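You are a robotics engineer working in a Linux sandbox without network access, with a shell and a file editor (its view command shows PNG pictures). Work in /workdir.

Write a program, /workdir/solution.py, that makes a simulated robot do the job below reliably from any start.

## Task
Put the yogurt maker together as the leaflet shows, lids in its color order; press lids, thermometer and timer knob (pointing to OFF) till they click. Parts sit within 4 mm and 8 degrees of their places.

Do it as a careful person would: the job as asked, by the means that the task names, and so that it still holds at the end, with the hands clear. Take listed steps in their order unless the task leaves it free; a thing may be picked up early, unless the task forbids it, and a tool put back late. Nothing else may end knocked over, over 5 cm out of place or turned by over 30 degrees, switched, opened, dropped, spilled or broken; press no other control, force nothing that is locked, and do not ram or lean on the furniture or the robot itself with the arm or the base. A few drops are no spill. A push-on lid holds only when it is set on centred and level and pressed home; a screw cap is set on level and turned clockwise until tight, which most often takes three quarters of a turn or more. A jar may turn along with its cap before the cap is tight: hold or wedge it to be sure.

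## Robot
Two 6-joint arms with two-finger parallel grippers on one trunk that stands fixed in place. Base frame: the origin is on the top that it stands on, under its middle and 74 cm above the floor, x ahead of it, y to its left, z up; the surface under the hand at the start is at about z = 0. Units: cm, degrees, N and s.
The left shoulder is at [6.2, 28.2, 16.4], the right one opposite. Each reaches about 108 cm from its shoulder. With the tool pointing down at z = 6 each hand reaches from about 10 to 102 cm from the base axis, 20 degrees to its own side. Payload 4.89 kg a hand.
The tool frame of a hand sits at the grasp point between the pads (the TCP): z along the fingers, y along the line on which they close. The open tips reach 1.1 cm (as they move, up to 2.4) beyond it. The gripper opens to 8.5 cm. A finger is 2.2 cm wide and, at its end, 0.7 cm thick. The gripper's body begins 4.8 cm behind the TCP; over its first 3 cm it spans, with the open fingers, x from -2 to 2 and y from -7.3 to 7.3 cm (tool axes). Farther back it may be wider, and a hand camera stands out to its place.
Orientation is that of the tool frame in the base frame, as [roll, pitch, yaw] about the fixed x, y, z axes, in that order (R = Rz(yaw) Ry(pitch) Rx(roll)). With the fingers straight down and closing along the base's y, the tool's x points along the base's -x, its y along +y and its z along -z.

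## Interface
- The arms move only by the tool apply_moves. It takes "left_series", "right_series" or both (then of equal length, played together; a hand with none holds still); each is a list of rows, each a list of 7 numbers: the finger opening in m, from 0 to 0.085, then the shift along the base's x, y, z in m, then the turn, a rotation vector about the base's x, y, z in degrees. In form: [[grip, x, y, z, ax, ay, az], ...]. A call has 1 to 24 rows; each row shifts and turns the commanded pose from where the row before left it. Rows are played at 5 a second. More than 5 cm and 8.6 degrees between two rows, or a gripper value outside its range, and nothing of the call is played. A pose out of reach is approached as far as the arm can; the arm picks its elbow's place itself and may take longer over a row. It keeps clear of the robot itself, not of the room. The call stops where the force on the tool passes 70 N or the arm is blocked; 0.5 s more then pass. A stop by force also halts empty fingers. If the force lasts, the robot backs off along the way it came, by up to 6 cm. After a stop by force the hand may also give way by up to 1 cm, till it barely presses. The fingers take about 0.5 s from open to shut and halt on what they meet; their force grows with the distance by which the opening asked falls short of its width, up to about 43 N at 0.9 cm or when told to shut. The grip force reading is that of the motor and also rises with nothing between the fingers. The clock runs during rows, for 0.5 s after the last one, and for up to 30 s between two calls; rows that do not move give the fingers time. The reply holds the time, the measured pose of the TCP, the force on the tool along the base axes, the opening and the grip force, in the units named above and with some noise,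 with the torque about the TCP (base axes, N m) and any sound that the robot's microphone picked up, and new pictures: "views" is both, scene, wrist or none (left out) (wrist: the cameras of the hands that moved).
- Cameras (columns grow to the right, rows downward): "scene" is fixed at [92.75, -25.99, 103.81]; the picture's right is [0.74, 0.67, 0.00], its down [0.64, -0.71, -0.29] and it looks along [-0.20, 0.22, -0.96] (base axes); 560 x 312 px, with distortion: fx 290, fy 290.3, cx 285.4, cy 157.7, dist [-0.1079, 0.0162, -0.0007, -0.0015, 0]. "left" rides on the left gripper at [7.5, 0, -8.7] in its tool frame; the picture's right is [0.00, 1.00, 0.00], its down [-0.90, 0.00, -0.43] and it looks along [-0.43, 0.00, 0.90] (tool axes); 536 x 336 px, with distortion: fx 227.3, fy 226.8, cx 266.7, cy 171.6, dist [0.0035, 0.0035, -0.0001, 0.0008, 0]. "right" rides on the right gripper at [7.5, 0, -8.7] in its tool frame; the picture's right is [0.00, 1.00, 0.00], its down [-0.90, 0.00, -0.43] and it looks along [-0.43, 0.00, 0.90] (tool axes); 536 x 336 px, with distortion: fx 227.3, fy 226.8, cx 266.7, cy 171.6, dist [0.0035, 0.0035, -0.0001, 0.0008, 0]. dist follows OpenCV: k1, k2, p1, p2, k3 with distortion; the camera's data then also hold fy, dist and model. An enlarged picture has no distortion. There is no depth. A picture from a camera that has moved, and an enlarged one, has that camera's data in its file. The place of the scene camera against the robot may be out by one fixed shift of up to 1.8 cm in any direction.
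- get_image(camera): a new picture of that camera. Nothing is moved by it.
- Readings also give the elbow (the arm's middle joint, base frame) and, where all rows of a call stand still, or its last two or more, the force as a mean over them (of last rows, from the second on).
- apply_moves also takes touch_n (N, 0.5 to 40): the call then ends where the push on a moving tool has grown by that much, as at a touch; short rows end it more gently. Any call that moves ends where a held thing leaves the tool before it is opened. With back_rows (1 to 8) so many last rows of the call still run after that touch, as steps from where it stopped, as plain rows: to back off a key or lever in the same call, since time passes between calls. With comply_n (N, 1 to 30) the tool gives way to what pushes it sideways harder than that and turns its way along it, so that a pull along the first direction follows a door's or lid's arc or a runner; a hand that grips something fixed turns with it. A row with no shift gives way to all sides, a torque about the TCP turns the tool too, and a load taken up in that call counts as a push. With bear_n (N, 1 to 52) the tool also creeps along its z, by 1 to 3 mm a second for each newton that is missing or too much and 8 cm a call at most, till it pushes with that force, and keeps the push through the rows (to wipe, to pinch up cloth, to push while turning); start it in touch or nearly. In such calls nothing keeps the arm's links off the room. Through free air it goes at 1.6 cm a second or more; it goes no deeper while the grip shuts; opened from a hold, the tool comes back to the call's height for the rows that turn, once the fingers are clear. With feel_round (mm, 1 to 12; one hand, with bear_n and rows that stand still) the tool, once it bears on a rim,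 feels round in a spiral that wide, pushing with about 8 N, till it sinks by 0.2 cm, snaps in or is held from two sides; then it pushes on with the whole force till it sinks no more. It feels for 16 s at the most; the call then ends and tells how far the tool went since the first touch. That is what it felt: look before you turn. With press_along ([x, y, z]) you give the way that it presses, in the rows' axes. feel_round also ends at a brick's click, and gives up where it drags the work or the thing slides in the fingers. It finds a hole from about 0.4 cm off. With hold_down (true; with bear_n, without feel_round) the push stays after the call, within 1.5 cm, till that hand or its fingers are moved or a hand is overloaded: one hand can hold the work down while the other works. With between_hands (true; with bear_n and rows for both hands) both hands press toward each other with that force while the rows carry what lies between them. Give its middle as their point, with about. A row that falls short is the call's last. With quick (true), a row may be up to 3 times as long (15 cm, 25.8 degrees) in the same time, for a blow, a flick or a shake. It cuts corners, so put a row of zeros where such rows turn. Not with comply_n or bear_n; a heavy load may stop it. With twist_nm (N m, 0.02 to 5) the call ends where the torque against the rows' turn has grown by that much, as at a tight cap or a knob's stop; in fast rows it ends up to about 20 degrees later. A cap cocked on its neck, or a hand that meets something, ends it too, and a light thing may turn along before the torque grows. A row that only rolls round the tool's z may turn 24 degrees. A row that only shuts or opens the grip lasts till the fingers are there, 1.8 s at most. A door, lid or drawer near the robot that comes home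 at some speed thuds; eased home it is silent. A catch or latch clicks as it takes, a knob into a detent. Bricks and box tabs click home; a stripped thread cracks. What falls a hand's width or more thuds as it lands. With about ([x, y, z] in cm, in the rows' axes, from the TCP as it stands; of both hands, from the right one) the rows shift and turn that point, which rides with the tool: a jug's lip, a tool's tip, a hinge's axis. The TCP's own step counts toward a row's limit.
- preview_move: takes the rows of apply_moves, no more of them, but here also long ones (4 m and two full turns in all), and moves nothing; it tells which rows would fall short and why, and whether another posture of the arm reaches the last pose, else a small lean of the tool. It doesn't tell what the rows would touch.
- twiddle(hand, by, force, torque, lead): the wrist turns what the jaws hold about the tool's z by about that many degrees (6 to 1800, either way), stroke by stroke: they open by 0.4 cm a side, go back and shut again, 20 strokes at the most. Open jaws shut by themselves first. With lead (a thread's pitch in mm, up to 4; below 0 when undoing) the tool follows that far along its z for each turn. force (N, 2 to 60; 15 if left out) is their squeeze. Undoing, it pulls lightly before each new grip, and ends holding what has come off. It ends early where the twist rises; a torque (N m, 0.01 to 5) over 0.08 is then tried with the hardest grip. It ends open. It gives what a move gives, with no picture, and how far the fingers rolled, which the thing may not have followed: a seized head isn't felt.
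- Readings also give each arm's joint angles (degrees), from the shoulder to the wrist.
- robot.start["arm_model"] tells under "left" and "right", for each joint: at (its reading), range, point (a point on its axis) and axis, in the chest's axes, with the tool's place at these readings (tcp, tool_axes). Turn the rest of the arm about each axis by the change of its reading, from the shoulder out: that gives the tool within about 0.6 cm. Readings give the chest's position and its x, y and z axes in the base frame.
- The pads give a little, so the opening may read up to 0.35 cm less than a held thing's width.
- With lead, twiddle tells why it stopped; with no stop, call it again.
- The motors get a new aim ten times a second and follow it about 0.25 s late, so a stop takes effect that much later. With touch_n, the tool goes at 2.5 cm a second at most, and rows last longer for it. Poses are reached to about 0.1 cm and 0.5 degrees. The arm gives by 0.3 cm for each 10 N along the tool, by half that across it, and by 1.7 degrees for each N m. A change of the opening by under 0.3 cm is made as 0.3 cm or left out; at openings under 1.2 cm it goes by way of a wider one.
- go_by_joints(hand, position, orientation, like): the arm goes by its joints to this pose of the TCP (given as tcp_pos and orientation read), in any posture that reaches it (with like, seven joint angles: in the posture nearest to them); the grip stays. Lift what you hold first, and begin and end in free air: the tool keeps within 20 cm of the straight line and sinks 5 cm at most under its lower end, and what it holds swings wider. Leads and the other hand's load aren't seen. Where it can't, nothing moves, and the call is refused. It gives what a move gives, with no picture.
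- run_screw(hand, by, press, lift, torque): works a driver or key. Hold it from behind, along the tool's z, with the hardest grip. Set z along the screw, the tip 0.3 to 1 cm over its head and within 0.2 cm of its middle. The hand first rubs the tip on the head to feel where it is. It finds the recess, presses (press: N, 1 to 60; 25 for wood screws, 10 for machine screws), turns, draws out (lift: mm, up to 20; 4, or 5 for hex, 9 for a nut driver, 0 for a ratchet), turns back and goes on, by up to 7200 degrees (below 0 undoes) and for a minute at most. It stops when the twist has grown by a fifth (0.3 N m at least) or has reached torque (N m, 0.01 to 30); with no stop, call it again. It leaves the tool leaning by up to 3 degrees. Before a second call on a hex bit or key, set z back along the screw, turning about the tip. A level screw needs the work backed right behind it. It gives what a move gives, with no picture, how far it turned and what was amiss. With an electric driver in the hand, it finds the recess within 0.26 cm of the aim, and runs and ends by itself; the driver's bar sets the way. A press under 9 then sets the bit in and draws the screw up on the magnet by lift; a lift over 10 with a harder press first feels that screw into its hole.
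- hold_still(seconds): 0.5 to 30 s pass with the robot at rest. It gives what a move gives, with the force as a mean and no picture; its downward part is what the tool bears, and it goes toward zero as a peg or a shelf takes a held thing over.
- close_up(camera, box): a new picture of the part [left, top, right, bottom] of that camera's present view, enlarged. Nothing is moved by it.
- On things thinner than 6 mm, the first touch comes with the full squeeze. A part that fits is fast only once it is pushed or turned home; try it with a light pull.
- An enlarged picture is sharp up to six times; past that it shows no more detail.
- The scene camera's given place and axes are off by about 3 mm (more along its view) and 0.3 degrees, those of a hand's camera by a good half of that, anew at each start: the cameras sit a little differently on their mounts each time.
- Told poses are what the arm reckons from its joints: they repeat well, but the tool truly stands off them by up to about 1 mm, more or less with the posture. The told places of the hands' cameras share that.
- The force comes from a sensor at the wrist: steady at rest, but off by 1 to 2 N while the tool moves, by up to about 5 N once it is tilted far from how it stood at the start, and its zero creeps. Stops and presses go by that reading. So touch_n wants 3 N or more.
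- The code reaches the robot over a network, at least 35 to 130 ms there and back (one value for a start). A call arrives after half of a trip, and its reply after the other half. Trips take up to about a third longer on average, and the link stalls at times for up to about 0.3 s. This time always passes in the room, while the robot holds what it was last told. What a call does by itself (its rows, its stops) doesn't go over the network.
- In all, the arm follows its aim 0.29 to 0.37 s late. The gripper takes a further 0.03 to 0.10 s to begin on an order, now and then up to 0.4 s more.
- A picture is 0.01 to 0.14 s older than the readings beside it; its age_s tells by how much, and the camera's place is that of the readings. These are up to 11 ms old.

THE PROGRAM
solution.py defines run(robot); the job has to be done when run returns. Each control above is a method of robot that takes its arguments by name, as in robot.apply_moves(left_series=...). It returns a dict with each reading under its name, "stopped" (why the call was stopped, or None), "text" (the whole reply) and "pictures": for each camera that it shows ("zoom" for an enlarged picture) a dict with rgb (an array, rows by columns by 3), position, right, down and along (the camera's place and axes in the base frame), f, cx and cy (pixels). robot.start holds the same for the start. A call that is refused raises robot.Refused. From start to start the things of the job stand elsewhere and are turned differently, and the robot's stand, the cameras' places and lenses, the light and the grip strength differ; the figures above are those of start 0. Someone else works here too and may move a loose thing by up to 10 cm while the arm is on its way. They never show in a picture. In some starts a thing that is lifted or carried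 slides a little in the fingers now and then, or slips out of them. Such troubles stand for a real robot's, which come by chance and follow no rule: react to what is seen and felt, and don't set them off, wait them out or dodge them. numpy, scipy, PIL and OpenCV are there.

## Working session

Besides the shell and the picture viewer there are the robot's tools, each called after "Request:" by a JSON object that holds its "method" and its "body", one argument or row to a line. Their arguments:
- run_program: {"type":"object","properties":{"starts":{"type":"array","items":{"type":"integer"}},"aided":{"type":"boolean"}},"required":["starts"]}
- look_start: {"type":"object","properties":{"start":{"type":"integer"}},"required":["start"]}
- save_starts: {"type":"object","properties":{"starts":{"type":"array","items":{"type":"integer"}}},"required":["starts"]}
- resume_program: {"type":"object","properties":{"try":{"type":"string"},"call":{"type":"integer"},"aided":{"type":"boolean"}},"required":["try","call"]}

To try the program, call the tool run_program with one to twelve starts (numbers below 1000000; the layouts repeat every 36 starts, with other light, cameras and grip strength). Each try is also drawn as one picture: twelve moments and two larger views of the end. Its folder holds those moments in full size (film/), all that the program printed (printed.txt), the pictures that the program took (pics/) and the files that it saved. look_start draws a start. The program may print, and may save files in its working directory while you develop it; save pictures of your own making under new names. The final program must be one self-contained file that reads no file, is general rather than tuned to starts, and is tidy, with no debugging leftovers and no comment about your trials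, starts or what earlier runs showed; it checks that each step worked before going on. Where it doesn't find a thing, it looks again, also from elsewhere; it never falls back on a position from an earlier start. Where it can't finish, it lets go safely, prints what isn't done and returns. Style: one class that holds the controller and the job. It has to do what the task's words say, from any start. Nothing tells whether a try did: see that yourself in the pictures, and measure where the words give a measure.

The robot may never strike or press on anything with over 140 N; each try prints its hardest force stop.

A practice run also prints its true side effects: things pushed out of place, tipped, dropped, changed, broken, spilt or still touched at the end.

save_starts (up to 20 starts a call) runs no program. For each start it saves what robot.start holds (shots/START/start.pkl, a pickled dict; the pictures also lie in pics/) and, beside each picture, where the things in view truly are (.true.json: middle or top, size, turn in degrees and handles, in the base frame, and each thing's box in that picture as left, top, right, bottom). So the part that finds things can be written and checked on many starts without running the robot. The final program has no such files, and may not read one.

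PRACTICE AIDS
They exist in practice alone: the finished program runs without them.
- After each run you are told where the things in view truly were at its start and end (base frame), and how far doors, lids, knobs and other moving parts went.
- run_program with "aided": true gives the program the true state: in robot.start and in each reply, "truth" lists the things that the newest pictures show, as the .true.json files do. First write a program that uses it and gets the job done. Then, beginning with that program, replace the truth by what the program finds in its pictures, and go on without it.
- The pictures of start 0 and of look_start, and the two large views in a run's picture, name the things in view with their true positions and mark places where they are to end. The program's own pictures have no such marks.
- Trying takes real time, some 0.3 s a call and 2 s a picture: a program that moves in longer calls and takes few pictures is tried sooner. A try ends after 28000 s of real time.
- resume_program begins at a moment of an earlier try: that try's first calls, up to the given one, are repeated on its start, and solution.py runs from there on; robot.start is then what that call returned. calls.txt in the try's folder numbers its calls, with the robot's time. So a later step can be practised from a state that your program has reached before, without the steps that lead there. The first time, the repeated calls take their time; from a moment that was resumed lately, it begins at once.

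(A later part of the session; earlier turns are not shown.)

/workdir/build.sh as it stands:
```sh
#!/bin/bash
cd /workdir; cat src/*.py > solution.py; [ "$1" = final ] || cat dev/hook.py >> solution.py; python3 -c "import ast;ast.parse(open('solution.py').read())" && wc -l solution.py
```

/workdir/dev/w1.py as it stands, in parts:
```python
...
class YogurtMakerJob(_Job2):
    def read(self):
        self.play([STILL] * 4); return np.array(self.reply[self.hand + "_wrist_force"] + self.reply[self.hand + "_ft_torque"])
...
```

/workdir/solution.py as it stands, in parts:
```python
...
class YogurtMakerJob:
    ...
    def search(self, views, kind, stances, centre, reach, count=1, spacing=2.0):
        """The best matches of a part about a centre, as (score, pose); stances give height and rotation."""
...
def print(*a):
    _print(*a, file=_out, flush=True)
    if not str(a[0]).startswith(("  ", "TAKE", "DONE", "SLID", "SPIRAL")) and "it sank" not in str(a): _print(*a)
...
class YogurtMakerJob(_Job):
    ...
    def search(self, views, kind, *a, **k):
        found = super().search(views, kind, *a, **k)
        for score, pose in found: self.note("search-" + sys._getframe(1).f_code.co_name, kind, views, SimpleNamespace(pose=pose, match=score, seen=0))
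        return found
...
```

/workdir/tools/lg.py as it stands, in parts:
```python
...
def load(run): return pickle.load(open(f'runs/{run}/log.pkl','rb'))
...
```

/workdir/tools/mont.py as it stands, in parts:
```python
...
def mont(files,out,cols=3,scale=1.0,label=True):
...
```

View /workdir/v/a.png

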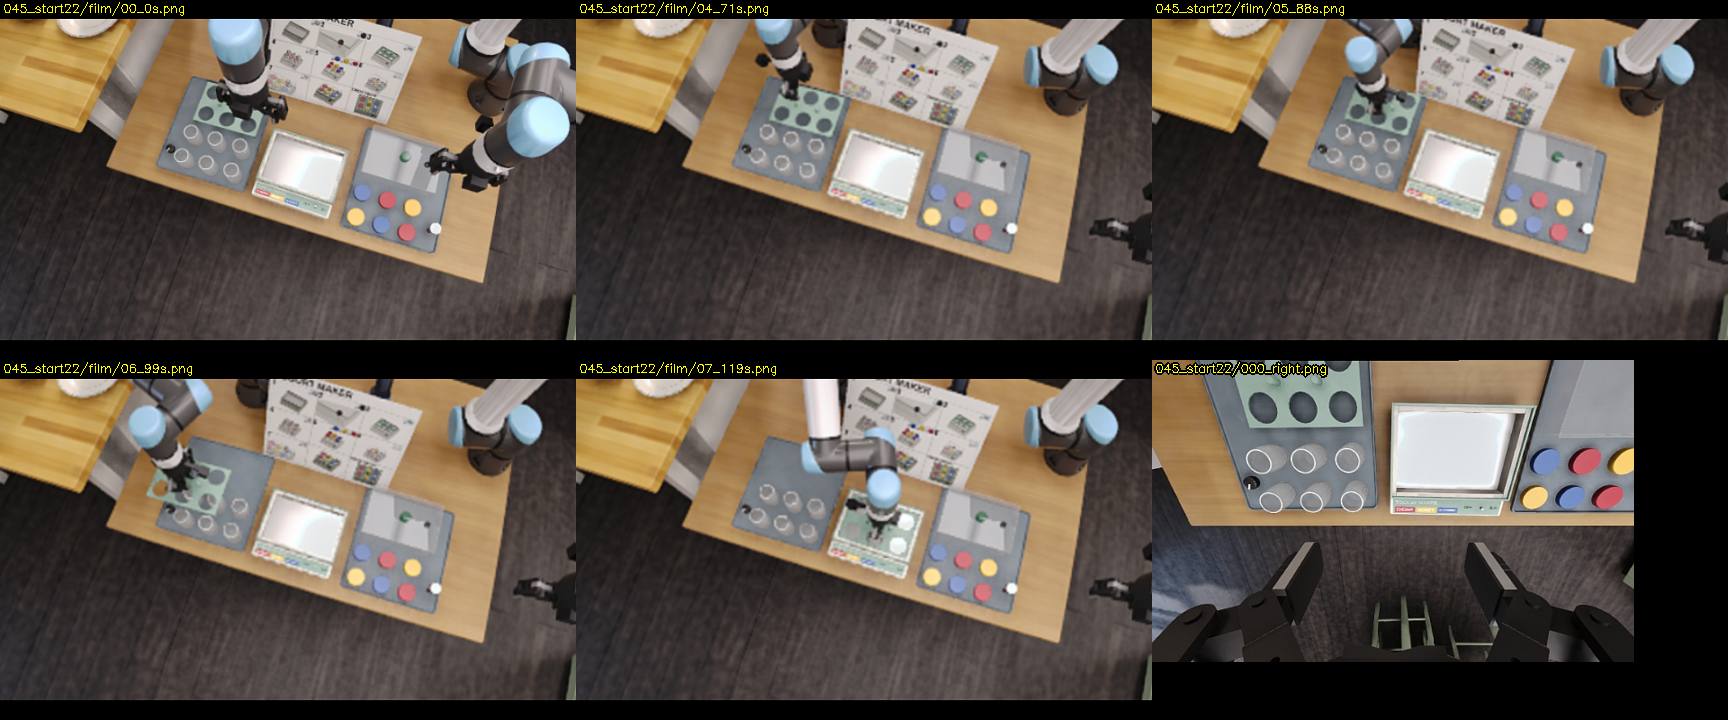

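```bash
cd /workdir && ./build.sh final && cp -r src v/src_045 && python3 - <<'EOF'
import ast,re,collections
s=open('solution.py').read(); t=ast.parse(s)
names=collections.Counter(re.findall(r'[A-Za-z_][A-Za-z_0-9]*',s))
defs=[n.name for n in ast.walk(t) if isinstance(n,(ast.FunctionDef,ast.ClassDef))]
glob=[x.id for n in t.body if isinstance(n,ast.Assign) for tg in n.targets for x in ast.walk(tg) if isinstance(x,ast.Name)]
imps=[a.asname or a.name for n in t.body if isinstance(n,(ast.Import,ast.ImportFrom)) for a in n.names]
print('unused',[n for n in defs+glob+imps if names[n]<2])
print('classes',[n.name for n in ast.walk(t) if isinstance(n,ast.ClassDef)])
for f in ast.walk(t):
    if isinstance(f,ast.FunctionDef):
        st={x.id for x in ast.walk(f) if isinstance(x,ast.Name) and isinstance(x.ctx,ast.Store)}|{a.arg for a in f.args.args}
        ld={x.id for x in ast.walk(f) if isinstance(x,ast.Name) and isinstance(x.ctx,ast.Load)}
        u=st-ld-{'_','self'}
        if u: print(f.name,u)
print([l for l in s.split('\n') if re.search(r'print\(|open\(|truth|pickle|trial run|start \d',l)])
print(max(map(len,s.split('\n'))))
EOF
grep -n "#" solution.py | grep -v "\-\-\-\-" | cut -c1-140
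```

```text
1333 solution.py
unused ['__init__']
classes ['YogurtMakerJob']
add {'total'}
['                print("Trying again:", trouble)', '            print(f"Not finished: {trouble}. Not fitted: {\', \'.join(wanted)}.")', '                print(f"The {self.hand} hand stays where it is: {trouble}.")']
120
21:# The base's frame has its origin under the middle of the well, with x to the
22:# right and y to the back for someone who faces the panel.
42:# Width between the pads, opening, and heights of the finger tips and of the part's top.
48:# How far a part overlaps what it goes onto.
51:# How far above its seat a part may come to rest, where that is not 0.5.
53:# The parts that have a socket, and how far below their seat that is.
56:# The most that a large part weighs (N) with nothing on it, and the way that is open to it on its tray.
58:# How far the turn of a part is searched about a guess.
60:# Parts that can be stood up again: the radius that they lie on, and the places on
61:# their axes where they may be held, with their widths there.
64:# The tilts at which they come to rest, flat or leaning on something, with the heights of their origins.
66:# Their headings when a leaning hand takes them: its wrist is then away from the leaflet and high above the table.
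68:# The share of an outline that has to be found: as a rule, of clear glass, amid the rack's edges, and beyond doubt.
70:# How a tray is surveyed: from how far ahead of its middle, how far to either side and how far turned, and how widely.
72:# How far beyond a seat the hand stops to see it past its load.
76:# What is more inside an edge than outside it, as weights of red, green, blue.grep: warning: stray \ before -
grep: warning: stray \ before -
grep: warning: stray \ before -
```

Request:
{"method": "run_program", "body": {
  "starts": [123,143,144,147,156,161,166,168,173,177]
}}

```text
start 123: the program ran to its end; ended at 842 s after 561 calls; force stops 0; side effects: none; picture: runs/046_start123/film.png
truly, at the start (base frame, cm): yogurt maker base middle [48.0, 3.6, 2.9], turned -87.0 degrees; jar rack middle [39.7, -27.4, 2.8], turned 96.0 degrees; yogurt jar middle [60.8, -33.2, 3.9], turned 96.0 degrees; yogurt jar middle [52.9, -34.0, 3.9], turned 96.0 degrees; yogurt jar middle [58.9, -24.7, 3.9], turned -149.0 degrees; yogurt jar middle [52.2, -26.1, 3.9], turned 96.0 degrees; yogurt jar middle [59.3, -17.5, 3.9], turned 96.0 degrees; yogurt jar middle [51.4, -18.2, 3.9], turned 96.0 degrees; clear cover middle [39.3, 32.0, 4.4], turned 90.0 degrees; red jar lid middle [52.2, 31.0, 1.1], turned 90.0 degrees; red jar lid middle [60.0, 39.0, 1.1], turned 90.0 degrees; yellow jar lid middle [60.0, 23.0, 1.1], turned 90.0 degrees; yellow jar lid middle [51.5, 40.6, 1.1], turned -3.0 degrees; blue jar lid middle [60.0, 31.0, 1.1], turned 90.0 degrees; blue jar lid middle [52.2, 23.0, 1.1], turned 90.0 degrees; dial thermometer middle [57.3, 45.8, 3.4], turned 90.0 degrees
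truly, at the end (base frame, cm): yogurt maker base middle [48.0, 3.6, 2.9], turned -87.0 degrees; jar rack middle [50.2, 3.7, 4.5], turned 93.0 degrees; yogurt jar middle [54.5, -3.2, 5.6], turned 62.0 degrees; yogurt jar middle [46.8, -3.6, 5.6], turned 141.0 degrees; yogurt jar middle [46.5, 3.5, 5.6], turned -124.0 degrees; yogurt jar middle [54.1, 3.8, 5.6], turned 132.0 degrees; yogurt jar middle [53.7, 11.1, 5.6], turned 95.0 degrees; yogurt jar middle [45.9, 10.6, 5.6], turned 91.0 degrees; clear cover middle [50.2, 3.6, 8.9], turned -88.0 degrees; red jar lid middle [53.7, 11.1, 8.7], turned 90.0 degrees; red jar lid middle [45.9, 10.6, 8.7], turned 100.0 degrees; yellow jar lid middle [54.1, 3.8, 8.7], turned 145.0 degrees; yellow jar lid middle [46.5, 3.5, 8.7], turned -2.0 degrees; blue jar lid middle [54.5, -3.2, 8.7], turned 90.0 degrees; blue jar lid middle [46.8, -3.6, 8.7], turned 125.0 degrees; dial thermometer middle [50.5, -3.6, 9.8], turned -87.0 degrees

start 143: the program ran to its end; ended at 964 s after 604 calls; force stops 0; side effects: none; picture: runs/046_start143/film.png
truly, at the start (base frame, cm): yogurt maker base middle [62.1, -1.1, 2.9], turned -6.0 degrees; jar rack middle [54.8, -28.5, 2.8], turned 83.0 degrees; yogurt jar middle [74.2, -38.6, 3.9], turned 83.0 degrees; yogurt jar middle [66.4, -37.7, 3.9], turned 83.0 degrees; yogurt jar middle [75.1, -30.7, 3.9], turned 83.0 degrees; yogurt jar middle [67.3, -29.8, 3.9], turned 83.0 degrees; yogurt jar middle [76.0, -22.9, 3.9], turned 83.0 degrees; yogurt jar middle [68.2, -22.0, 3.9], turned 83.0 degrees; clear cover middle [54.7, 26.7, 4.4], turned 92.0 degrees; red jar lid middle [67.6, 26.2, 1.1], turned 92.0 degrees; red jar lid middle [75.1, 34.5, 1.1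], turned 92.0 degrees; yellow jar lid middle [75.7, 18.5, 1.1], turned 92.0 degrees; yellow jar lid middle [67.3, 34.2, 1.1], turned 92.0 degrees; blue jar lid middle [75.4, 26.5, 1.1], turned 92.0 degrees; blue jar lid middle [67.9, 18.2, 1.1], turned 92.0 degrees; dial thermometer middle [75.9, 46.2, 3.0], turned 165.0 degrees
truly, at the end (base frame, cm): yogurt maker base middle [62.2, -1.2, 2.9], turned -7.0 degrees; jar rack middle [62.6, 1.0, 4.5], turned -7.0 degrees; yogurt jar middle [69.2, -3.7, 5.6], turned 33.0 degrees; yogurt jar middle [62.1, -2.9, 5.6], turned 77.0 degrees; yogurt jar middle [55.1, -2.1, 5.6], turned 92.0 degrees; yogurt jar middle [70.2, 4.0, 5.6], turned 122.0 degrees; yogurt jar middle [63.0, 4.8, 5.6], turned 43.0 degrees; yogurt jar middle [55.9, 5.6, 5.6], turned -8.0 degrees; clear cover middle [62.6, 0.8, 8.9], turned -7.0 degrees; red jar lid middle [55.1, -2.1, 8.7], turned 92.0 degrees; red jar lid middle [55.9, 5.6, 8.7], turned 122.0 degrees; yellow jar lid middle [63.0, 4.8, 8.7], turned 122.0 degrees; yellow jar lid middle [62.1, -2.9, 8.7], turned 92.0 degrees; blue jar lid middle [70.2, 4.0, 8.7], turned 92.0 degrees; blue jar lid middle [69.2, -3.7, 8.7], turned 92.0 degrees; dial thermometer middle [69.8, -0.1, 9.7], turned -9.0 degrees
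Trying again: the jar is not where it was

start 144: the program ran to its end; ended at 913 s after 584 calls; force stops 0; side effects: none; picture: runs/046_start144/film.png
truly, at the start (base frame, cm): yogurt maker base middle [62.0, -0.7, 2.9], turned 91.0 degrees; jar rack middle [53.8, -31.2, 2.8], turned 94.0 degrees; yogurt jar middle [74.7, -37.5, 3.9], turned 94.0 degrees; yogurt jar middle [66.9, -38.1, 3.9], turned 94.0 degrees; yogurt jar middle [74.2, -29.6, 3.9], turned 94.0 degrees; yogurt jar middle [66.3, -30.2, 3.9], turned 94.0 degrees; yogurt jar middle [73.6, -21.8, 3.9], turned 94.0 degrees; yogurt jar middle [65.7, -22.3, 3.9], turned 94.0 degrees; clear cover middle [54.1, 28.4, 4.4], turned 87.0 degrees; red jar lid middle [66.9, 26.6, 1.1], turned 87.0 degrees; red jar lid middle [75.2, 34.1, 1.1], turned 87.0 degrees; yellow jar lid middle [74.3, 18.2, 1.1], turned 87.0 degrees; yellow jar lid middle [67.4, 34.6, 1.1], turned 87.0 degrees; blue jar lid middle [74.7, 26.2, 1.1], turned 87.0 degrees; blue jar lid middle [66.5, 18.6, 1.1], turned 87.0 degrees; dial thermometer middle [77.7, 39.6, 2.2], turned -92.0 degrees
truly, at the end (base frame, cm): yogurt maker base middle [62.0, -0.7, 2.9], turned 91.0 degrees; jar rack middle [60.0, -0.8, 4.5], turned 91.0 degrees; yogurt jar middle [64.1, -8.0, 5.6], turned 56.0 degrees; yogurt jar middle [56.2, -8.0, 5.6], turned 140.0 degrees; yogurt jar middle [64.0, -0.8, 5.6], turned 131.0 degrees; yogurt jar middle [56.1, -0.7, 5.6], turned 131.0 degrees; yogurt jar middle [63.9, 6.5, 5.6], turned 170.0 degrees; yogurt jar middle [56.0, 6.4, 5.6], turned 90.0 degrees; clear cover middle [59.9, -0.7, 8.9], turned 90.0 degrees; red jar lid middle [64.1, -8.0, 8.7], turned 87.0 degrees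; red jar lid middle [56.2, -8.0, 8.7], turned 132.0 degrees; yellow jar lid middle [64.0, -0.8, 8.7], turned 52.0 degrees; yellow jar lid middle [56.1, -0.7, 8.7], turned 86.0 degrees; blue jar lid middle [56.0, 6.4, 8.7], turned 87.0 degrees; blue jar lid middle [63.9, 6.5, 8.7], turned 127.0 degrees; dial thermometer middle [59.9, 6.5, 9.8], turned 90.0 degrees

start 147: the program ran to its end; ended at 909 s after 587 calls; force stops 0; side effects: none; picture: runs/046_start147/film.png
truly, at the start (base frame, cm): yogurt maker base middle [49.6, -7.0, 2.9], turned 90.0 degrees; jar rack middle [39.6, -34.7, 2.8], turned 93.0 degrees; yogurt jar middle [60.3, -41.5, 3.9], turned 93.0 degrees; yogurt jar middle [52.5, -41.9, 3.9], turned 93.0 degrees; yogurt jar middle [60.0, -33.7, 3.9], turned 93.0 degrees; yogurt jar middle [52.1, -34.0, 3.9], turned 93.0 degrees; yogurt jar middle [59.6, -25.8, 3.9], turned 93.0 degrees; yogurt jar middle [51.7, -26.1, 3.9], turned 93.0 degrees; clear cover middle [39.0, 21.9, 4.4], turned 91.0 degrees; red jar lid middle [51.9, 21.0, 1.1], turned 91.0 degrees; red jar lid middle [59.6, 29.1, 1.1], turned 91.0 degrees; yellow jar lid middle [59.8, 13.1, 1.1], turned 91.0 degrees; yellow jar lid middle [51.8, 29.0, 1.1], turned 91.0 degrees; blue jar lid middle [59.7, 21.1, 1.1], turned 91.0 degrees; blue jar lid middle [52.0, 13.0, 1.1], turned 91.0 degrees; dial thermometer middle [56.9, 35.9, 3.4], turned 91.0 degrees
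truly, at the end (base frame, cm): yogurt maker base middle [49.6, -7.0, 2.9], turned 90.0 degrees; jar rack middle [47.5, -7.0, 4.5], turned 90.0 degrees; yogurt jar middle [51.4, -14.2, 5.6], turned 57.0 degrees; yogurt jar middle [43.7, -14.3, 5.6], turned 133.0 degrees; yogurt jar middle [51.4, -7.0, 5.6], turned 134.0 degrees; yogurt jar middle [43.8, -7.1, 5.6], turned 134.0 degrees; yogurt jar middle [51.4, 0.2, 5.6], turned 174.0 degrees; yogurt jar middle [43.7, 0.1, 5.6], turned 88.0 degrees; clear cover middle [47.5, -7.0, 8.9], turned 90.0 degrees; red jar lid middle [51.4, -14.2, 8.7], turned 91.0 degrees; red jar lid middle [43.7, -14.3, 8.7], turned 30.0 degrees; yellow jar lid middle [43.8, -7.1, 8.7], turned 126.0 degrees; yellow jar lid middle [51.4, -7.0, 8.7], turned 91.0 degrees; blue jar lid middle [51.4, 0.2, 8.7], turned 91.0 degrees; blue jar lid middle [43.7, 0.1, 8.7], turned 91.0 degrees; dial thermometer middle [47.5, 0.2, 9.7], turned 89.0 degrees
Trying again: the jar is not where it was

start 156: the program ran to its end; ended at 1269 s after 750 calls; force stops 0; side effects: none; picture: runs/046_start156/film.png
truly, at the start (base frame, cm): yogurt maker base middle [65.9, -11.9, 2.9], turned 93.0 degrees; jar rack middle [53.9, -40.7, 2.8], turned 92.0 degrees; yogurt jar middle [74.6, -47.6, 3.9], turned 92.0 degrees; yogurt jar middle [66.7, -48.0, 3.9], turned 92.0 degrees; yogurt jar middle [74.3, -39.7, 3.9], turned 92.0 degrees; yogurt jar middle [66.4, -40.1, 3.9], turned 92.0 degrees; yogurt jar middle [73.9, -31.8, 3.9], turned 92.0 degrees; yogurt jar middle [66.0, -32.2, 3.9], turned 92.0 degrees; clear cover middle [54.3, 17.8, 4.4], turned 88.0 degrees; red jar lid middle [67.1, 16.4, 1.1], turned 88.0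 degrees; red jar lid middle [75.1, 24.2, 1.1], turned 88.0 degrees; yellow jar lid middle [74.7, 8.2, 1.1], turned 88.0 degrees; yellow jar lid middle [67.4, 24.4, 1.1], turned 88.0 degrees; blue jar lid middle [74.9, 16.2, 1.1], turned 88.0 degrees; blue jar lid middle [66.9, 8.4, 1.1], turned 88.0 degrees; dial thermometer middle [74.9, 30.8, 2.2], turned 154.0 degrees
truly, at the end (base frame, cm): yogurt maker base middle [65.9, -11.9, 2.9], turned 93.0 degrees; jar rack middle [63.7, -11.8, 4.5], turned 93.0 degrees; yogurt jar middle [68.0, -19.1, 6.2], turned 53.0 degrees; yogurt jar middle [60.1, -19.4, 5.6], turned 138.0 degrees; yogurt jar middle [67.0, -11.2, 6.9], turned 179.0 degrees; yogurt jar middle [60.0, -12.6, 5.9], turned 154.0 degrees; yogurt jar middle [67.2, -4.6, 5.6], turned -179.0 degrees; yogurt jar middle [60.5, -5.7, 6.9], turned 102.0 degrees; clear cover middle [64.0, -12.9, 9.2], turned 93.0 degrees; red jar lid middle [68.1, -21.8, 7.8], turned -171.0 degrees; red jar lid middle [60.1, -19.4, 8.7], turned 139.0 degrees; yellow jar lid middle [60.2, -15.2, 7.6], turned 145.0 degrees; yellow jar lid middle [67.1, -14.4, 7.1], turned 115.0 degrees; blue jar lid middle [67.2, -4.6, 8.7], turned 78.0 degrees; blue jar lid middle [57.4, -6.3, 7.0], turned 102.0 degrees; dial thermometer middle [74.9, 30.8, 2.2], turned 155.0 degrees
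Trying again: the jar slipped out of the fingers
Trying again: something is in the hand's way
Trying again: the cover has slid in the fingers
Trying again: the cover is held askew
Trying again: the cover has slid in the fingers
Trying again: the cover is not where it was
Trying again: the base is not where it was
Trying again: the base is not where it was
Not finished: gave up on the cover. Not fitted: cover, thermometer.

start 161: the program ran to its end; ended at 896 s after 587 calls; force stops 0; side effects: none; picture: runs/046_start161/film.png
truly, at the start (base frame, cm): yogurt maker base middle [52.0, 8.9, 2.9], turned -4.0 degrees; jar rack middle [39.5, -20.3, 2.8], turned 97.0 degrees; yogurt jar middle [60.4, -24.7, 3.9], turned 10.0 degrees; yogurt jar middle [52.9, -26.5, 3.9], turned 97.0 degrees; yogurt jar middle [59.8, -17.7, 3.9], turned 97.0 degrees; yogurt jar middle [51.9, -18.7, 3.9], turned 97.0 degrees; yogurt jar middle [58.8, -9.9, 3.9], turned 97.0 degrees; yogurt jar middle [50.7, -9.8, 3.9], turned 24.0 degrees; clear cover middle [39.3, 37.0, 4.4], turned 90.0 degrees; red jar lid middle [52.2, 36.0, 1.1], turned 90.0 degrees; red jar lid middle [60.0, 44.0, 1.1], turned 90.0 degrees; yellow jar lid middle [60.0, 28.0, 1.1], turned 90.0 degrees; yellow jar lid middle [52.2, 44.0, 1.1], turned 90.0 degrees; blue jar lid middle [60.0, 36.0, 1.1], turned 90.0 degrees; blue jar lid middle [52.2, 28.0, 1.1], turned 90.0 degrees; dial thermometer middle [57.3, 50.8, 3.4], turned 90.0 degrees
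truly, at the end (base frame, cm): yogurt maker base middle [52.1, 8.9, 2.9], turned -4.0 degrees; jar rack middle [52.3, 11.0, 4.5], turned 176.0 degrees; yogurt jar middle [52.0, 7.2, 5.6], turned 6.0 degrees; yogurt jar middle [59.2, 6.6, 5.6], turned 47.0 degrees; yogurt jar middle [59.7, 14.3, 5.6], turned 175.0 degrees; yogurt jar middle [44.8, 7.7, 5.6], turned 178.0 degrees; yogurt jar middle [52.6, 14.8, 5.6], turned 162.0 degrees; yogurt jar middle [45.5, 15.5, 5.6], turned -6.0 degrees; clear cover middle [52.2, 11.0, 8.9], turned -4.0 degrees; red jar lid middle [44.8, 7.7, 8.7], turned 90.0 degrees; red jar lid middle [45.5, 15.5, 8.7], turned 32.0 degrees; yellow jar lid middle [52.0, 7.2, 8.7], turned 125.0 degrees; yellow jar lid middle [52.6, 14.8, 8.7], turned 90.0 degrees; blue jar lid middle [59.2, 6.6, 8.7], turned 90.0 degrees; blue jar lid middle [59.7, 14.3, 8.7], turned 90.0 degrees; dial thermometer middle [59.4, 10.5, 9.7], turned -4.0 degrees
Trying again: the jar is not where it was

start 166: the program ran to its end; ended at 957 s after 587 calls; force stops 0; side effects: none; picture: runs/046_start166/film.png
truly, at the start (base frame, cm): yogurt maker base middle [52.5, -11.7, 2.9], turned 89.0 degrees; jar rack middle [38.3, -39.5, 2.8], turned 91.0 degrees; yogurt jar middle [58.8, -47.0, 3.9], turned 91.0 degrees; yogurt jar middle [50.9, -47.2, 3.9], turned 91.0 degrees; yogurt jar middle [58.7, -39.1, 3.9], turned 91.0 degrees; yogurt jar middle [50.8, -39.3, 3.9], turned 91.0 degrees; yogurt jar middle [58.6, -31.2, 3.9], turned 91.0 degrees; yogurt jar middle [50.7, -31.4, 3.9], turned 91.0 degrees; clear cover middle [39.3, 17.0, 4.4], turned 90.0 degrees; red jar lid middle [52.2, 16.0, 1.1], turned 90.0 degrees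; red jar lid middle [60.0, 24.0, 1.1], turned 90.0 degrees; yellow jar lid middle [60.0, 8.0, 1.1], turned 90.0 degrees; yellow jar lid middle [52.2, 24.0, 1.1], turned 90.0 degrees; blue jar lid middle [60.0, 16.0, 1.1], turned 90.0 degrees; blue jar lid middle [52.2, 8.0, 1.1], turned 90.0 degrees; dial thermometer middle [57.3, 30.8, 3.4], turned 90.0 degrees
truly, at the end (base frame, cm): yogurt maker base middle [52.5, -11.7, 2.9], turned 89.0 degrees; jar rack middle [50.4, -11.6, 4.5], turned -91.0 degrees; yogurt jar middle [54.1, -19.0, 5.6], turned 50.0 degrees; yogurt jar middle [46.4, -18.8, 5.6], turned 131.0 degrees; yogurt jar middle [54.4, -11.8, 5.6], turned 131.0 degrees; yogurt jar middle [46.6, -11.5, 5.6], turned 132.0 degrees; yogurt jar middle [54.5, -4.6, 5.6], turned 171.0 degrees; yogurt jar middle [46.6, -4.3, 5.6], turned 86.0 degrees; clear cover middle [50.4, -11.7, 8.9], turned 88.0 degrees; red jar lid middle [54.1, -19.0, 8.7], turned 90.0 degrees; red jar lid middle [46.4, -18.8, 8.7], turned 125.0 degrees; yellow jar lid middle [46.6, -11.5, 8.7], turned 55.0 degrees; yellow jar lid middle [54.4, -11.8, 8.7], turned 90.0 degrees; blue jar lid middle [54.5, -4.6, 8.7], turned 130.0 degrees; blue jar lid middle [46.6, -4.3, 8.7], turned 89.0 degrees; dial thermometer middle [50.6, -4.5, 9.7], turned 88.0 degrees

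start 168: the program ran to its end; ended at 1039 s after 633 calls; force stops 0; side effects: none; picture: runs/046_start168/film.png
truly, at the start (base frame, cm): yogurt maker base middle [48.8, -2.3, 2.9], turned -179.0 degrees; jar rack middle [39.3, -28.5, 2.8], turned 90.0 degrees; yogurt jar middle [59.7, -36.3, 3.9], turned 90.0 degrees; yogurt jar middle [51.8, -36.3, 3.9], turned 90.0 degrees; yogurt jar middle [59.7, -28.4, 3.9], turned 90.0 degrees; yogurt jar middle [51.8, -28.4, 3.9], turned 90.0 degrees; yogurt jar middle [59.7, -20.5, 3.9], turned 90.0 degrees; yogurt jar middle [51.8, -20.5, 3.9], turned 90.0 degrees; clear cover middle [39.3, 27.0, 4.4], turned 90.0 degrees; red jar lid middle [52.2, 26.0, 1.1], turned 90.0 degrees; red jar lid middle [60.0, 34.0, 1.1], turned 90.0 degrees; yellow jar lid middle [60.0, 18.0, 1.1], turned 90.0 degrees; yellow jar lid middle [52.2, 34.0, 1.1], turned 90.0 degrees; blue jar lid middle [60.0, 26.0, 1.1], turned 90.0 degrees; blue jar lid middle [52.2, 18.0, 1.1], turned 90.0 degrees; dial thermometer middle [57.3, 40.8, 3.4], turned 90.0 degrees
truly, at the end (base frame, cm): yogurt maker base middle [48.8, -2.3, 2.9], turned -179.0 degrees; jar rack middle [48.8, -4.4, 4.5], turned 1.0 degrees; yogurt jar middle [55.9, -8.1, 5.6], turned 120.0 degrees; yogurt jar middle [48.9, -8.3, 5.6], turned 90.0 degrees; yogurt jar middle [41.7, -8.4, 5.6], turned -179.0 degrees; yogurt jar middle [55.8, -0.4, 5.6], turned -179.0 degrees; yogurt jar middle [48.7, -0.5, 5.6], turned 134.0 degrees; yogurt jar middle [41.6, -0.8, 5.6], turned 86.0 degrees; clear cover middle [48.9, -4.4, 8.9], turned -179.0 degrees; red jar lid middle [55.8, -0.4, 8.7], turned 90.0 degrees; red jar lid middle [55.9,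 -8.1, 8.7], turned 125.0 degrees; yellow jar lid middle [48.9, -8.3, 8.7], turned 125.0 degrees; yellow jar lid middle [48.7, -0.5, 8.7], turned 90.0 degrees; blue jar lid middle [41.6, -0.8, 8.7], turned 35.0 degrees; blue jar lid middle [41.7, -8.4, 8.7], turned 90.0 degrees; dial thermometer middle [41.7, -4.5, 9.8], turned -177.0 degrees
Trying again: the jar slipped out of the fingers

start 173: the program ran to its end; ended at 898 s after 575 calls; force stops 0; side effects: none; picture: runs/046_start173/film.png
truly, at the start (base frame, cm): yogurt maker base middle [65.5, -2.2, 2.9], turned 1.0 degrees; jar rack middle [55.0, -30.0, 2.8], turned 90.0 degrees; yogurt jar middle [75.3, -37.9, 3.9], turned 90.0 degrees; yogurt jar middle [67.4, -37.9, 3.9], turned 90.0 degrees; yogurt jar middle [75.4, -30.0, 3.9], turned 90.0 degrees; yogurt jar middle [67.5, -30.0, 3.9], turned 90.0 degrees; yogurt jar middle [75.4, -22.1, 3.9], turned 90.0 degrees; yogurt jar middle [65.9, -21.0, 3.9], turned 85.0 degrees; clear cover middle [54.3, 27.0, 4.4], turned 90.0 degrees; red jar lid middle [67.2, 26.0, 1.1], turned 90.0 degrees; red jar lid middle [75.0, 34.0, 1.1], turned 90.0 degrees; yellow jar lid middle [75.0, 18.0, 1.1], turned 90.0 degrees; yellow jar lid middle [67.2, 34.0, 1.1], turned 90.0 degrees; blue jar lid middle [75.0, 26.0, 1.1], turned 90.0 degrees; blue jar lid middle [67.2, 18.0, 1.1], turned 90.0 degrees; dial thermometer middle [72.3, 40.8, 3.4], turned 90.0 degrees
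truly, at the end (base frame, cm): yogurt maker base middle [65.5, -2.2, 2.9], turned 1.0 degrees; jar rack middle [65.5, -0.1, 4.5], turned 1.0 degrees; yogurt jar middle [72.7, -4.1, 5.6], turned 44.0 degrees; yogurt jar middle [65.6, -4.1, 5.6], turned 89.0 degrees; yogurt jar middle [58.5, -4.1, 5.6], turned 180.0 degrees; yogurt jar middle [72.8, 3.8, 5.6], turned 177.0 degrees; yogurt jar middle [65.4, 3.8, 5.6], turned 130.0 degrees; yogurt jar middle [58.3, 3.6, 5.6], turned 60.0 degrees; clear cover middle [65.5, -0.2, 8.9], turned 1.0 degrees; red jar lid middle [58.5, -4.1, 8.7], turned 90.0 degrees; red jar lid middle [58.3, 3.6, 8.7], turned 145.0 degrees; yellow jar lid middle [65.4, 3.8, 8.7], turned 125.0 degrees; yellow jar lid middle [65.6, -4.1, 8.7], turned 90.0 degrees; blue jar lid middle [72.8, 3.8, 8.7], turned 90.0 degrees; blue jar lid middle [72.7, -4.1, 8.7], turned 90.0 degrees; dial thermometer middle [72.7, -0.1, 9.7], turned 0.0 degrees

start 177: the program ran to its end; ended at 882 s after 557 calls; force stops 0; side effects: none; picture: runs/046_start177/film.png
truly, at the start (base frame, cm): yogurt maker base middle [61.9, -2.3, 2.9], turned -7.0 degrees; jar rack middle [49.3, -28.5, 2.8], turned 90.0 degrees; yogurt jar middle [69.7, -36.3, 3.9], turned 90.0 degrees; yogurt jar middle [61.8, -36.3, 3.9], turned 90.0 degrees; yogurt jar middle [69.7, -28.4, 3.9], turned 90.0 degrees; yogurt jar middle [61.8, -28.4, 3.9], turned 90.0 degrees; yogurt jar middle [69.7, -20.5, 3.9], turned 90.0 degrees; yogurt jar middle [61.8, -20.5, 3.9], turned 90.0 degrees; clear cover middle [49.3, 27.0, 4.4], turned 90.0 degrees; red jar lid middle [62.2, 26.0, 1.1], turned 90.0 degrees; red jar lid middle [70.0, 34.0, 1.1], turned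 90.0 degrees; yellow jar lid middle [70.0, 18.0, 1.1], turned 90.0 degrees; yellow jar lid middle [62.2, 34.0, 1.1], turned 90.0 degrees; blue jar lid middle [70.0, 26.0, 1.1], turned 90.0 degrees; blue jar lid middle [62.2, 18.0, 1.1], turned 90.0 degrees; dial thermometer middle [67.3, 40.8, 3.4], turned 90.0 degrees
truly, at the end (base frame, cm): yogurt maker base middle [61.9, -2.3, 2.9], turned -7.0 degrees; jar rack middle [62.2, -0.2, 4.5], turned 173.0 degrees; yogurt jar middle [68.9, -4.8, 5.6], turned 34.0 degrees; yogurt jar middle [61.8, -4.1, 5.6], turned 85.0 degrees; yogurt jar middle [54.7, -3.2, 5.6], turned 171.0 degrees; yogurt jar middle [69.7, 2.9, 5.6], turned -180.0 degrees; yogurt jar middle [62.6, 3.7, 5.6], turned 124.0 degrees; yogurt jar middle [55.6, 4.5, 5.6], turned -7.0 degrees; clear cover middle [62.2, -0.2, 8.9], turned -7.0 degrees; red jar lid middle [55.6, 4.5, 8.7], turned 115.0 degrees; red jar lid middle [54.7, -3.2, 8.7], turned 135.0 degrees; yellow jar lid middle [62.6, 3.7, 8.7], turned 125.0 degrees; yellow jar lid middle [61.8, -4.1, 8.7], turned 90.0 degrees; blue jar lid middle [68.9, -4.8, 8.7], turned 70.0 degrees; blue jar lid middle [69.7, 2.9, 8.7], turned 90.0 degrees; dial thermometer middle [69.4, -1.1, 9.8], turned -7.0 degrees
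Trying again: the jar slipped out of the fingers
```

View /workdir/runs/046_start156/film.png

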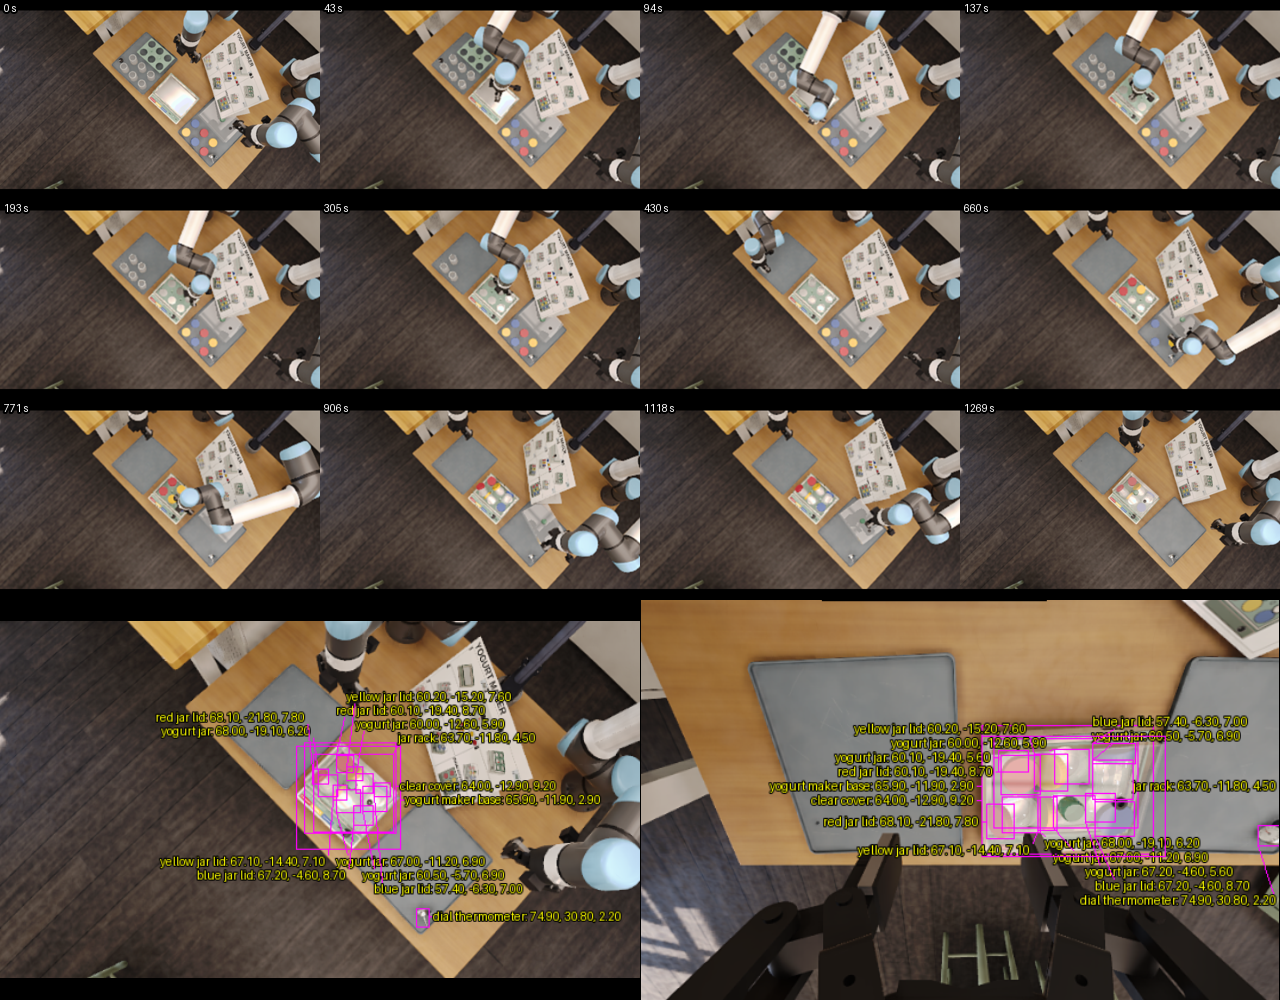

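```bash
cd /workdir; cat runs/046_start156/printed.txt; tail -260 runs/046_start156/calls.txt | awk '{printf "%s:%s%s ", $1, $2, ($4=="apply_moves"?"":"*")}'; echo; ls runs/046_start156/pics | grep png | tail -50 | tr '\n' ' '
```

```text
Trying again: the jar slipped out of the fingers
Trying again: something is in the hand's way
Trying again: the cover has slid in the fingers
Trying again: the cover is held askew
Trying again: the cover has slid in the fingers
Trying again: the cover is not where it was
Trying again: the base is not where it was
Trying again: the base is not where it was
Not finished: gave up on the cover. Not fitted: cover, thermometer.
491:743.7 492:746.6 493:746.6* 494:748.2 495:749.8 496:754.9 497:754.9* 498:756.0 499:757.0 500:758.0 501:759.1 502:760.1 503:762.1 504:763.6 505:763.6* 506:765.3 507:768.4 508:768.4* 509:768.5* 510:769.6 511:771.2 512:771.3* 513:772.3 514:773.4 515:774.4 516:775.4 517:776.5 518:778.6 519:780.1 520:781.3 521:781.4* 522:783.0 523:784.1 524:786.3 525:787.3 526:788.4 527:789.4 528:790.5 529:791.5 530:792.5 531:794.8 532:798.4 533:798.5* 534:802.1 535:802.1* 536:804.1 537:805.9 538:808.0 539:808.0* 540:809.1 541:810.2 542:811.9 543:813.3 544:814.6 545:817.4 546:818.9 547:818.9* 548:824.4 549:825.6 550:826.8 551:826.9* 552:840.8 553:843.2 554:843.2* 555:847.5 556:847.5* 557:851.8 558:851.9* 559:859.4 560:861.1 561:861.1* 562:864.7 563:864.7* 564:866.7 565:868.5 566:870.6 567:870.6* 568:871.7 569:874.4 570:875.8 571:875.8* 572:877.3 573:878.7 574:879.6 575:881.2 576:883.5 577:885.2 578:888.2 579:888.3* 580:891.6 581:897.0 582:899.4 583:900.8 584:902.2 585:903.5 586:906.1 587:907.5 588:907.6* 589:913.1 590:914.3 591:915.5 592:915.6* 593:929.1 594:930.5 595:930.5* 596:934.8 597:934.9* 598:939.1 599:939.2* 600:946.7 601:948.4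 602:948.4* 603:952.2 604:952.2* 605:954.2 606:956.0 607:958.1 608:958.1* 609:959.2 610:960.2 611:962.7 612:964.1 613:964.2* 614:965.6 615:966.9 616:969.6 617:971.2 618:971.3* 619:976.8 620:978.0 621:979.2 622:979.3* 623:994.7 624:996.3 625:996.4* 626:1000.6 627:1000.7* 628:1004.9 629:1005.0* 630:1012.6 631:1014.2 632:1014.3* 633:1018.0 634:1018.1* 635:1020.0 636:1021.9 637:1023.9 638:1024.0* 639:1025.1 640:1026.1 641:1027.1 642:1028.2 643:1029.2 644:1031.6 645:1033.5 646:1033.5* 647:1035.0 648:1036.6 649:1037.5 650:1039.1 651:1041.3 652:1043.0 653:1046.0 654:1046.1* 655:1047.2 656:1050.2 657:1052.0 658:1052.1* 659:1055.4 660:1060.9 661:1063.2 662:1064.7 663:1066.1 664:1067.3 665:1069.8 666:1071.2 667:1071.4* 668:1076.8 669:1078.0 670:1079.3 671:1079.5* 672:1093.1 673:1094.9 674:1095.0* 675:1099.2 676:1099.2* 677:1103.5 678:1103.5* 679:1111.2 680:1112.8 681:1112.9* 682:1116.4 683:1116.5* 684:1118.5 685:1120.3 686:1122.4 687:1122.4* 688:1124.9 689:1126.3 690:1126.4* 691:1127.8 692:1129.3 693:1130.9 694:1134.3 695:1134.4* 696:1135.5 697:1138.3 698:1138.4* 699:1139.6 700:1140.7 701:1142.0 702:1154.3 703:1155.4 704:1156.8 705:1158.1 706:1158.1* 707:1159.6 708:1160.8 709:1164.5 710:1165.9 711:1166.0* 712:1171.4 713:1172.6 714:1173.9 715:1173.9* 716:1183.0 717:1183.1* 718:1191.2 719:1191.2* 720:1195.5 721:1195.5* 722:1199.8 723:1199.9* 724:1207.4 725:1209.0 726:1209.2* 727:1211.1 728:1212.4 729:1215.7 730:1217.1 731:1217.2* 732:1222.6 733:1223.8 734:1225.1 735:1225.1* 736:1233.2 737:1233.2* 738:1241.7 739:1241.7* 740:1246.0 741:1246.0* 742:1250.3 743:1250.3* 744:1257.9 745:1259.7 746:1259.8* 747:1261.7 748:1263.0 749:1266.6 750:1268.8 
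616_zoom.png 620_left.png 624_left.png 632_left.png 642_left.png 646_left.png 649_zoom.png 651_zoom.png 653_zoom.png 656_left.png 658_zoom.png 663_left.png 668_left.png 673_left.png 677_left.png 680_zoom.png 682_zoom.png 685_zoom.png 688_left.png 690_zoom.png 694_left.png 702_left.png 710_left.png 714_left.png 724_left.png 728_left.png 731_zoom.png 733_zoom.png 735_zoom.png 738_left.png 740_zoom.png 745_left.png 748_left.png 753_left.png 756_left.png 764_left.png 769_left.png 773_left.png 776_zoom.png 778_zoom.png 780_zoom.png 782_zoom.png 785_left.png 790_left.png 794_left.png 796_zoom.png 798_zoom.png 801_zoom.png 803_zoom.png 806_left.png 
```

```bash
cd /workdir && cd runs/046_start156/pics && ls | grep png | awk -F_ '$1>=570 && $1<=680' | tr '\n' ' '; cd /workdir; python3 - <<'EOF'
import glob,json,sys
sys.path.insert(0,'tools'); from mont import mont
f=[x for x in sorted(glob.glob('runs/046_start156/pics/*.png')) if 575<=int(x.split('/')[-1][:3])<=640]
print(len(f)); mont(f,'v/a.png',4,0.75)
for x in f:
    j=json.load(open(x[:-3]+'json')); print(x[-13:],j.get('position'),j.get('time_s'))
EOF
```

```text
572_zoom.png 584_left.png 586_zoom.png 590_left.png 599_left.png 603_left.png 606_zoom.png 608_zoom.png 610_zoom.png 614_left.png 616_zoom.png 620_left.png 624_left.png 632_left.png 642_left.png 646_left.png 649_zoom.png 651_zoom.png 653_zoom.png 656_left.png 658_zoom.png 663_left.png 668_left.png 673_left.png 677_left.png 680_zoom.png 13
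/584_left.png [63.28, -4.6, 26.68] None
/586_zoom.png [54.59, 25.51, 30.79] None
/590_left.png [54.66, 25.31, 20.19] None
/599_left.png [66.6, 32.82, 40.73] None
/603_left.png [72.91, 3.1, 40.69] None
/606_zoom.png [76.92, 35.86, 23.85] None
/608_zoom.png [67.02, 28.79, 23.85] None
/610_zoom.png [77.07, 21.77, 23.99] None
/614_left.png [63.4, -4.42, 26.76] None
/616_zoom.png [54.55, 25.21, 30.83] None
/620_left.png [54.54, 25.21, 20.18] None
/624_left.png [54.5, 25.37, 17.6] None
/632_left.png [63.22, -4.41, 28.19] None
```

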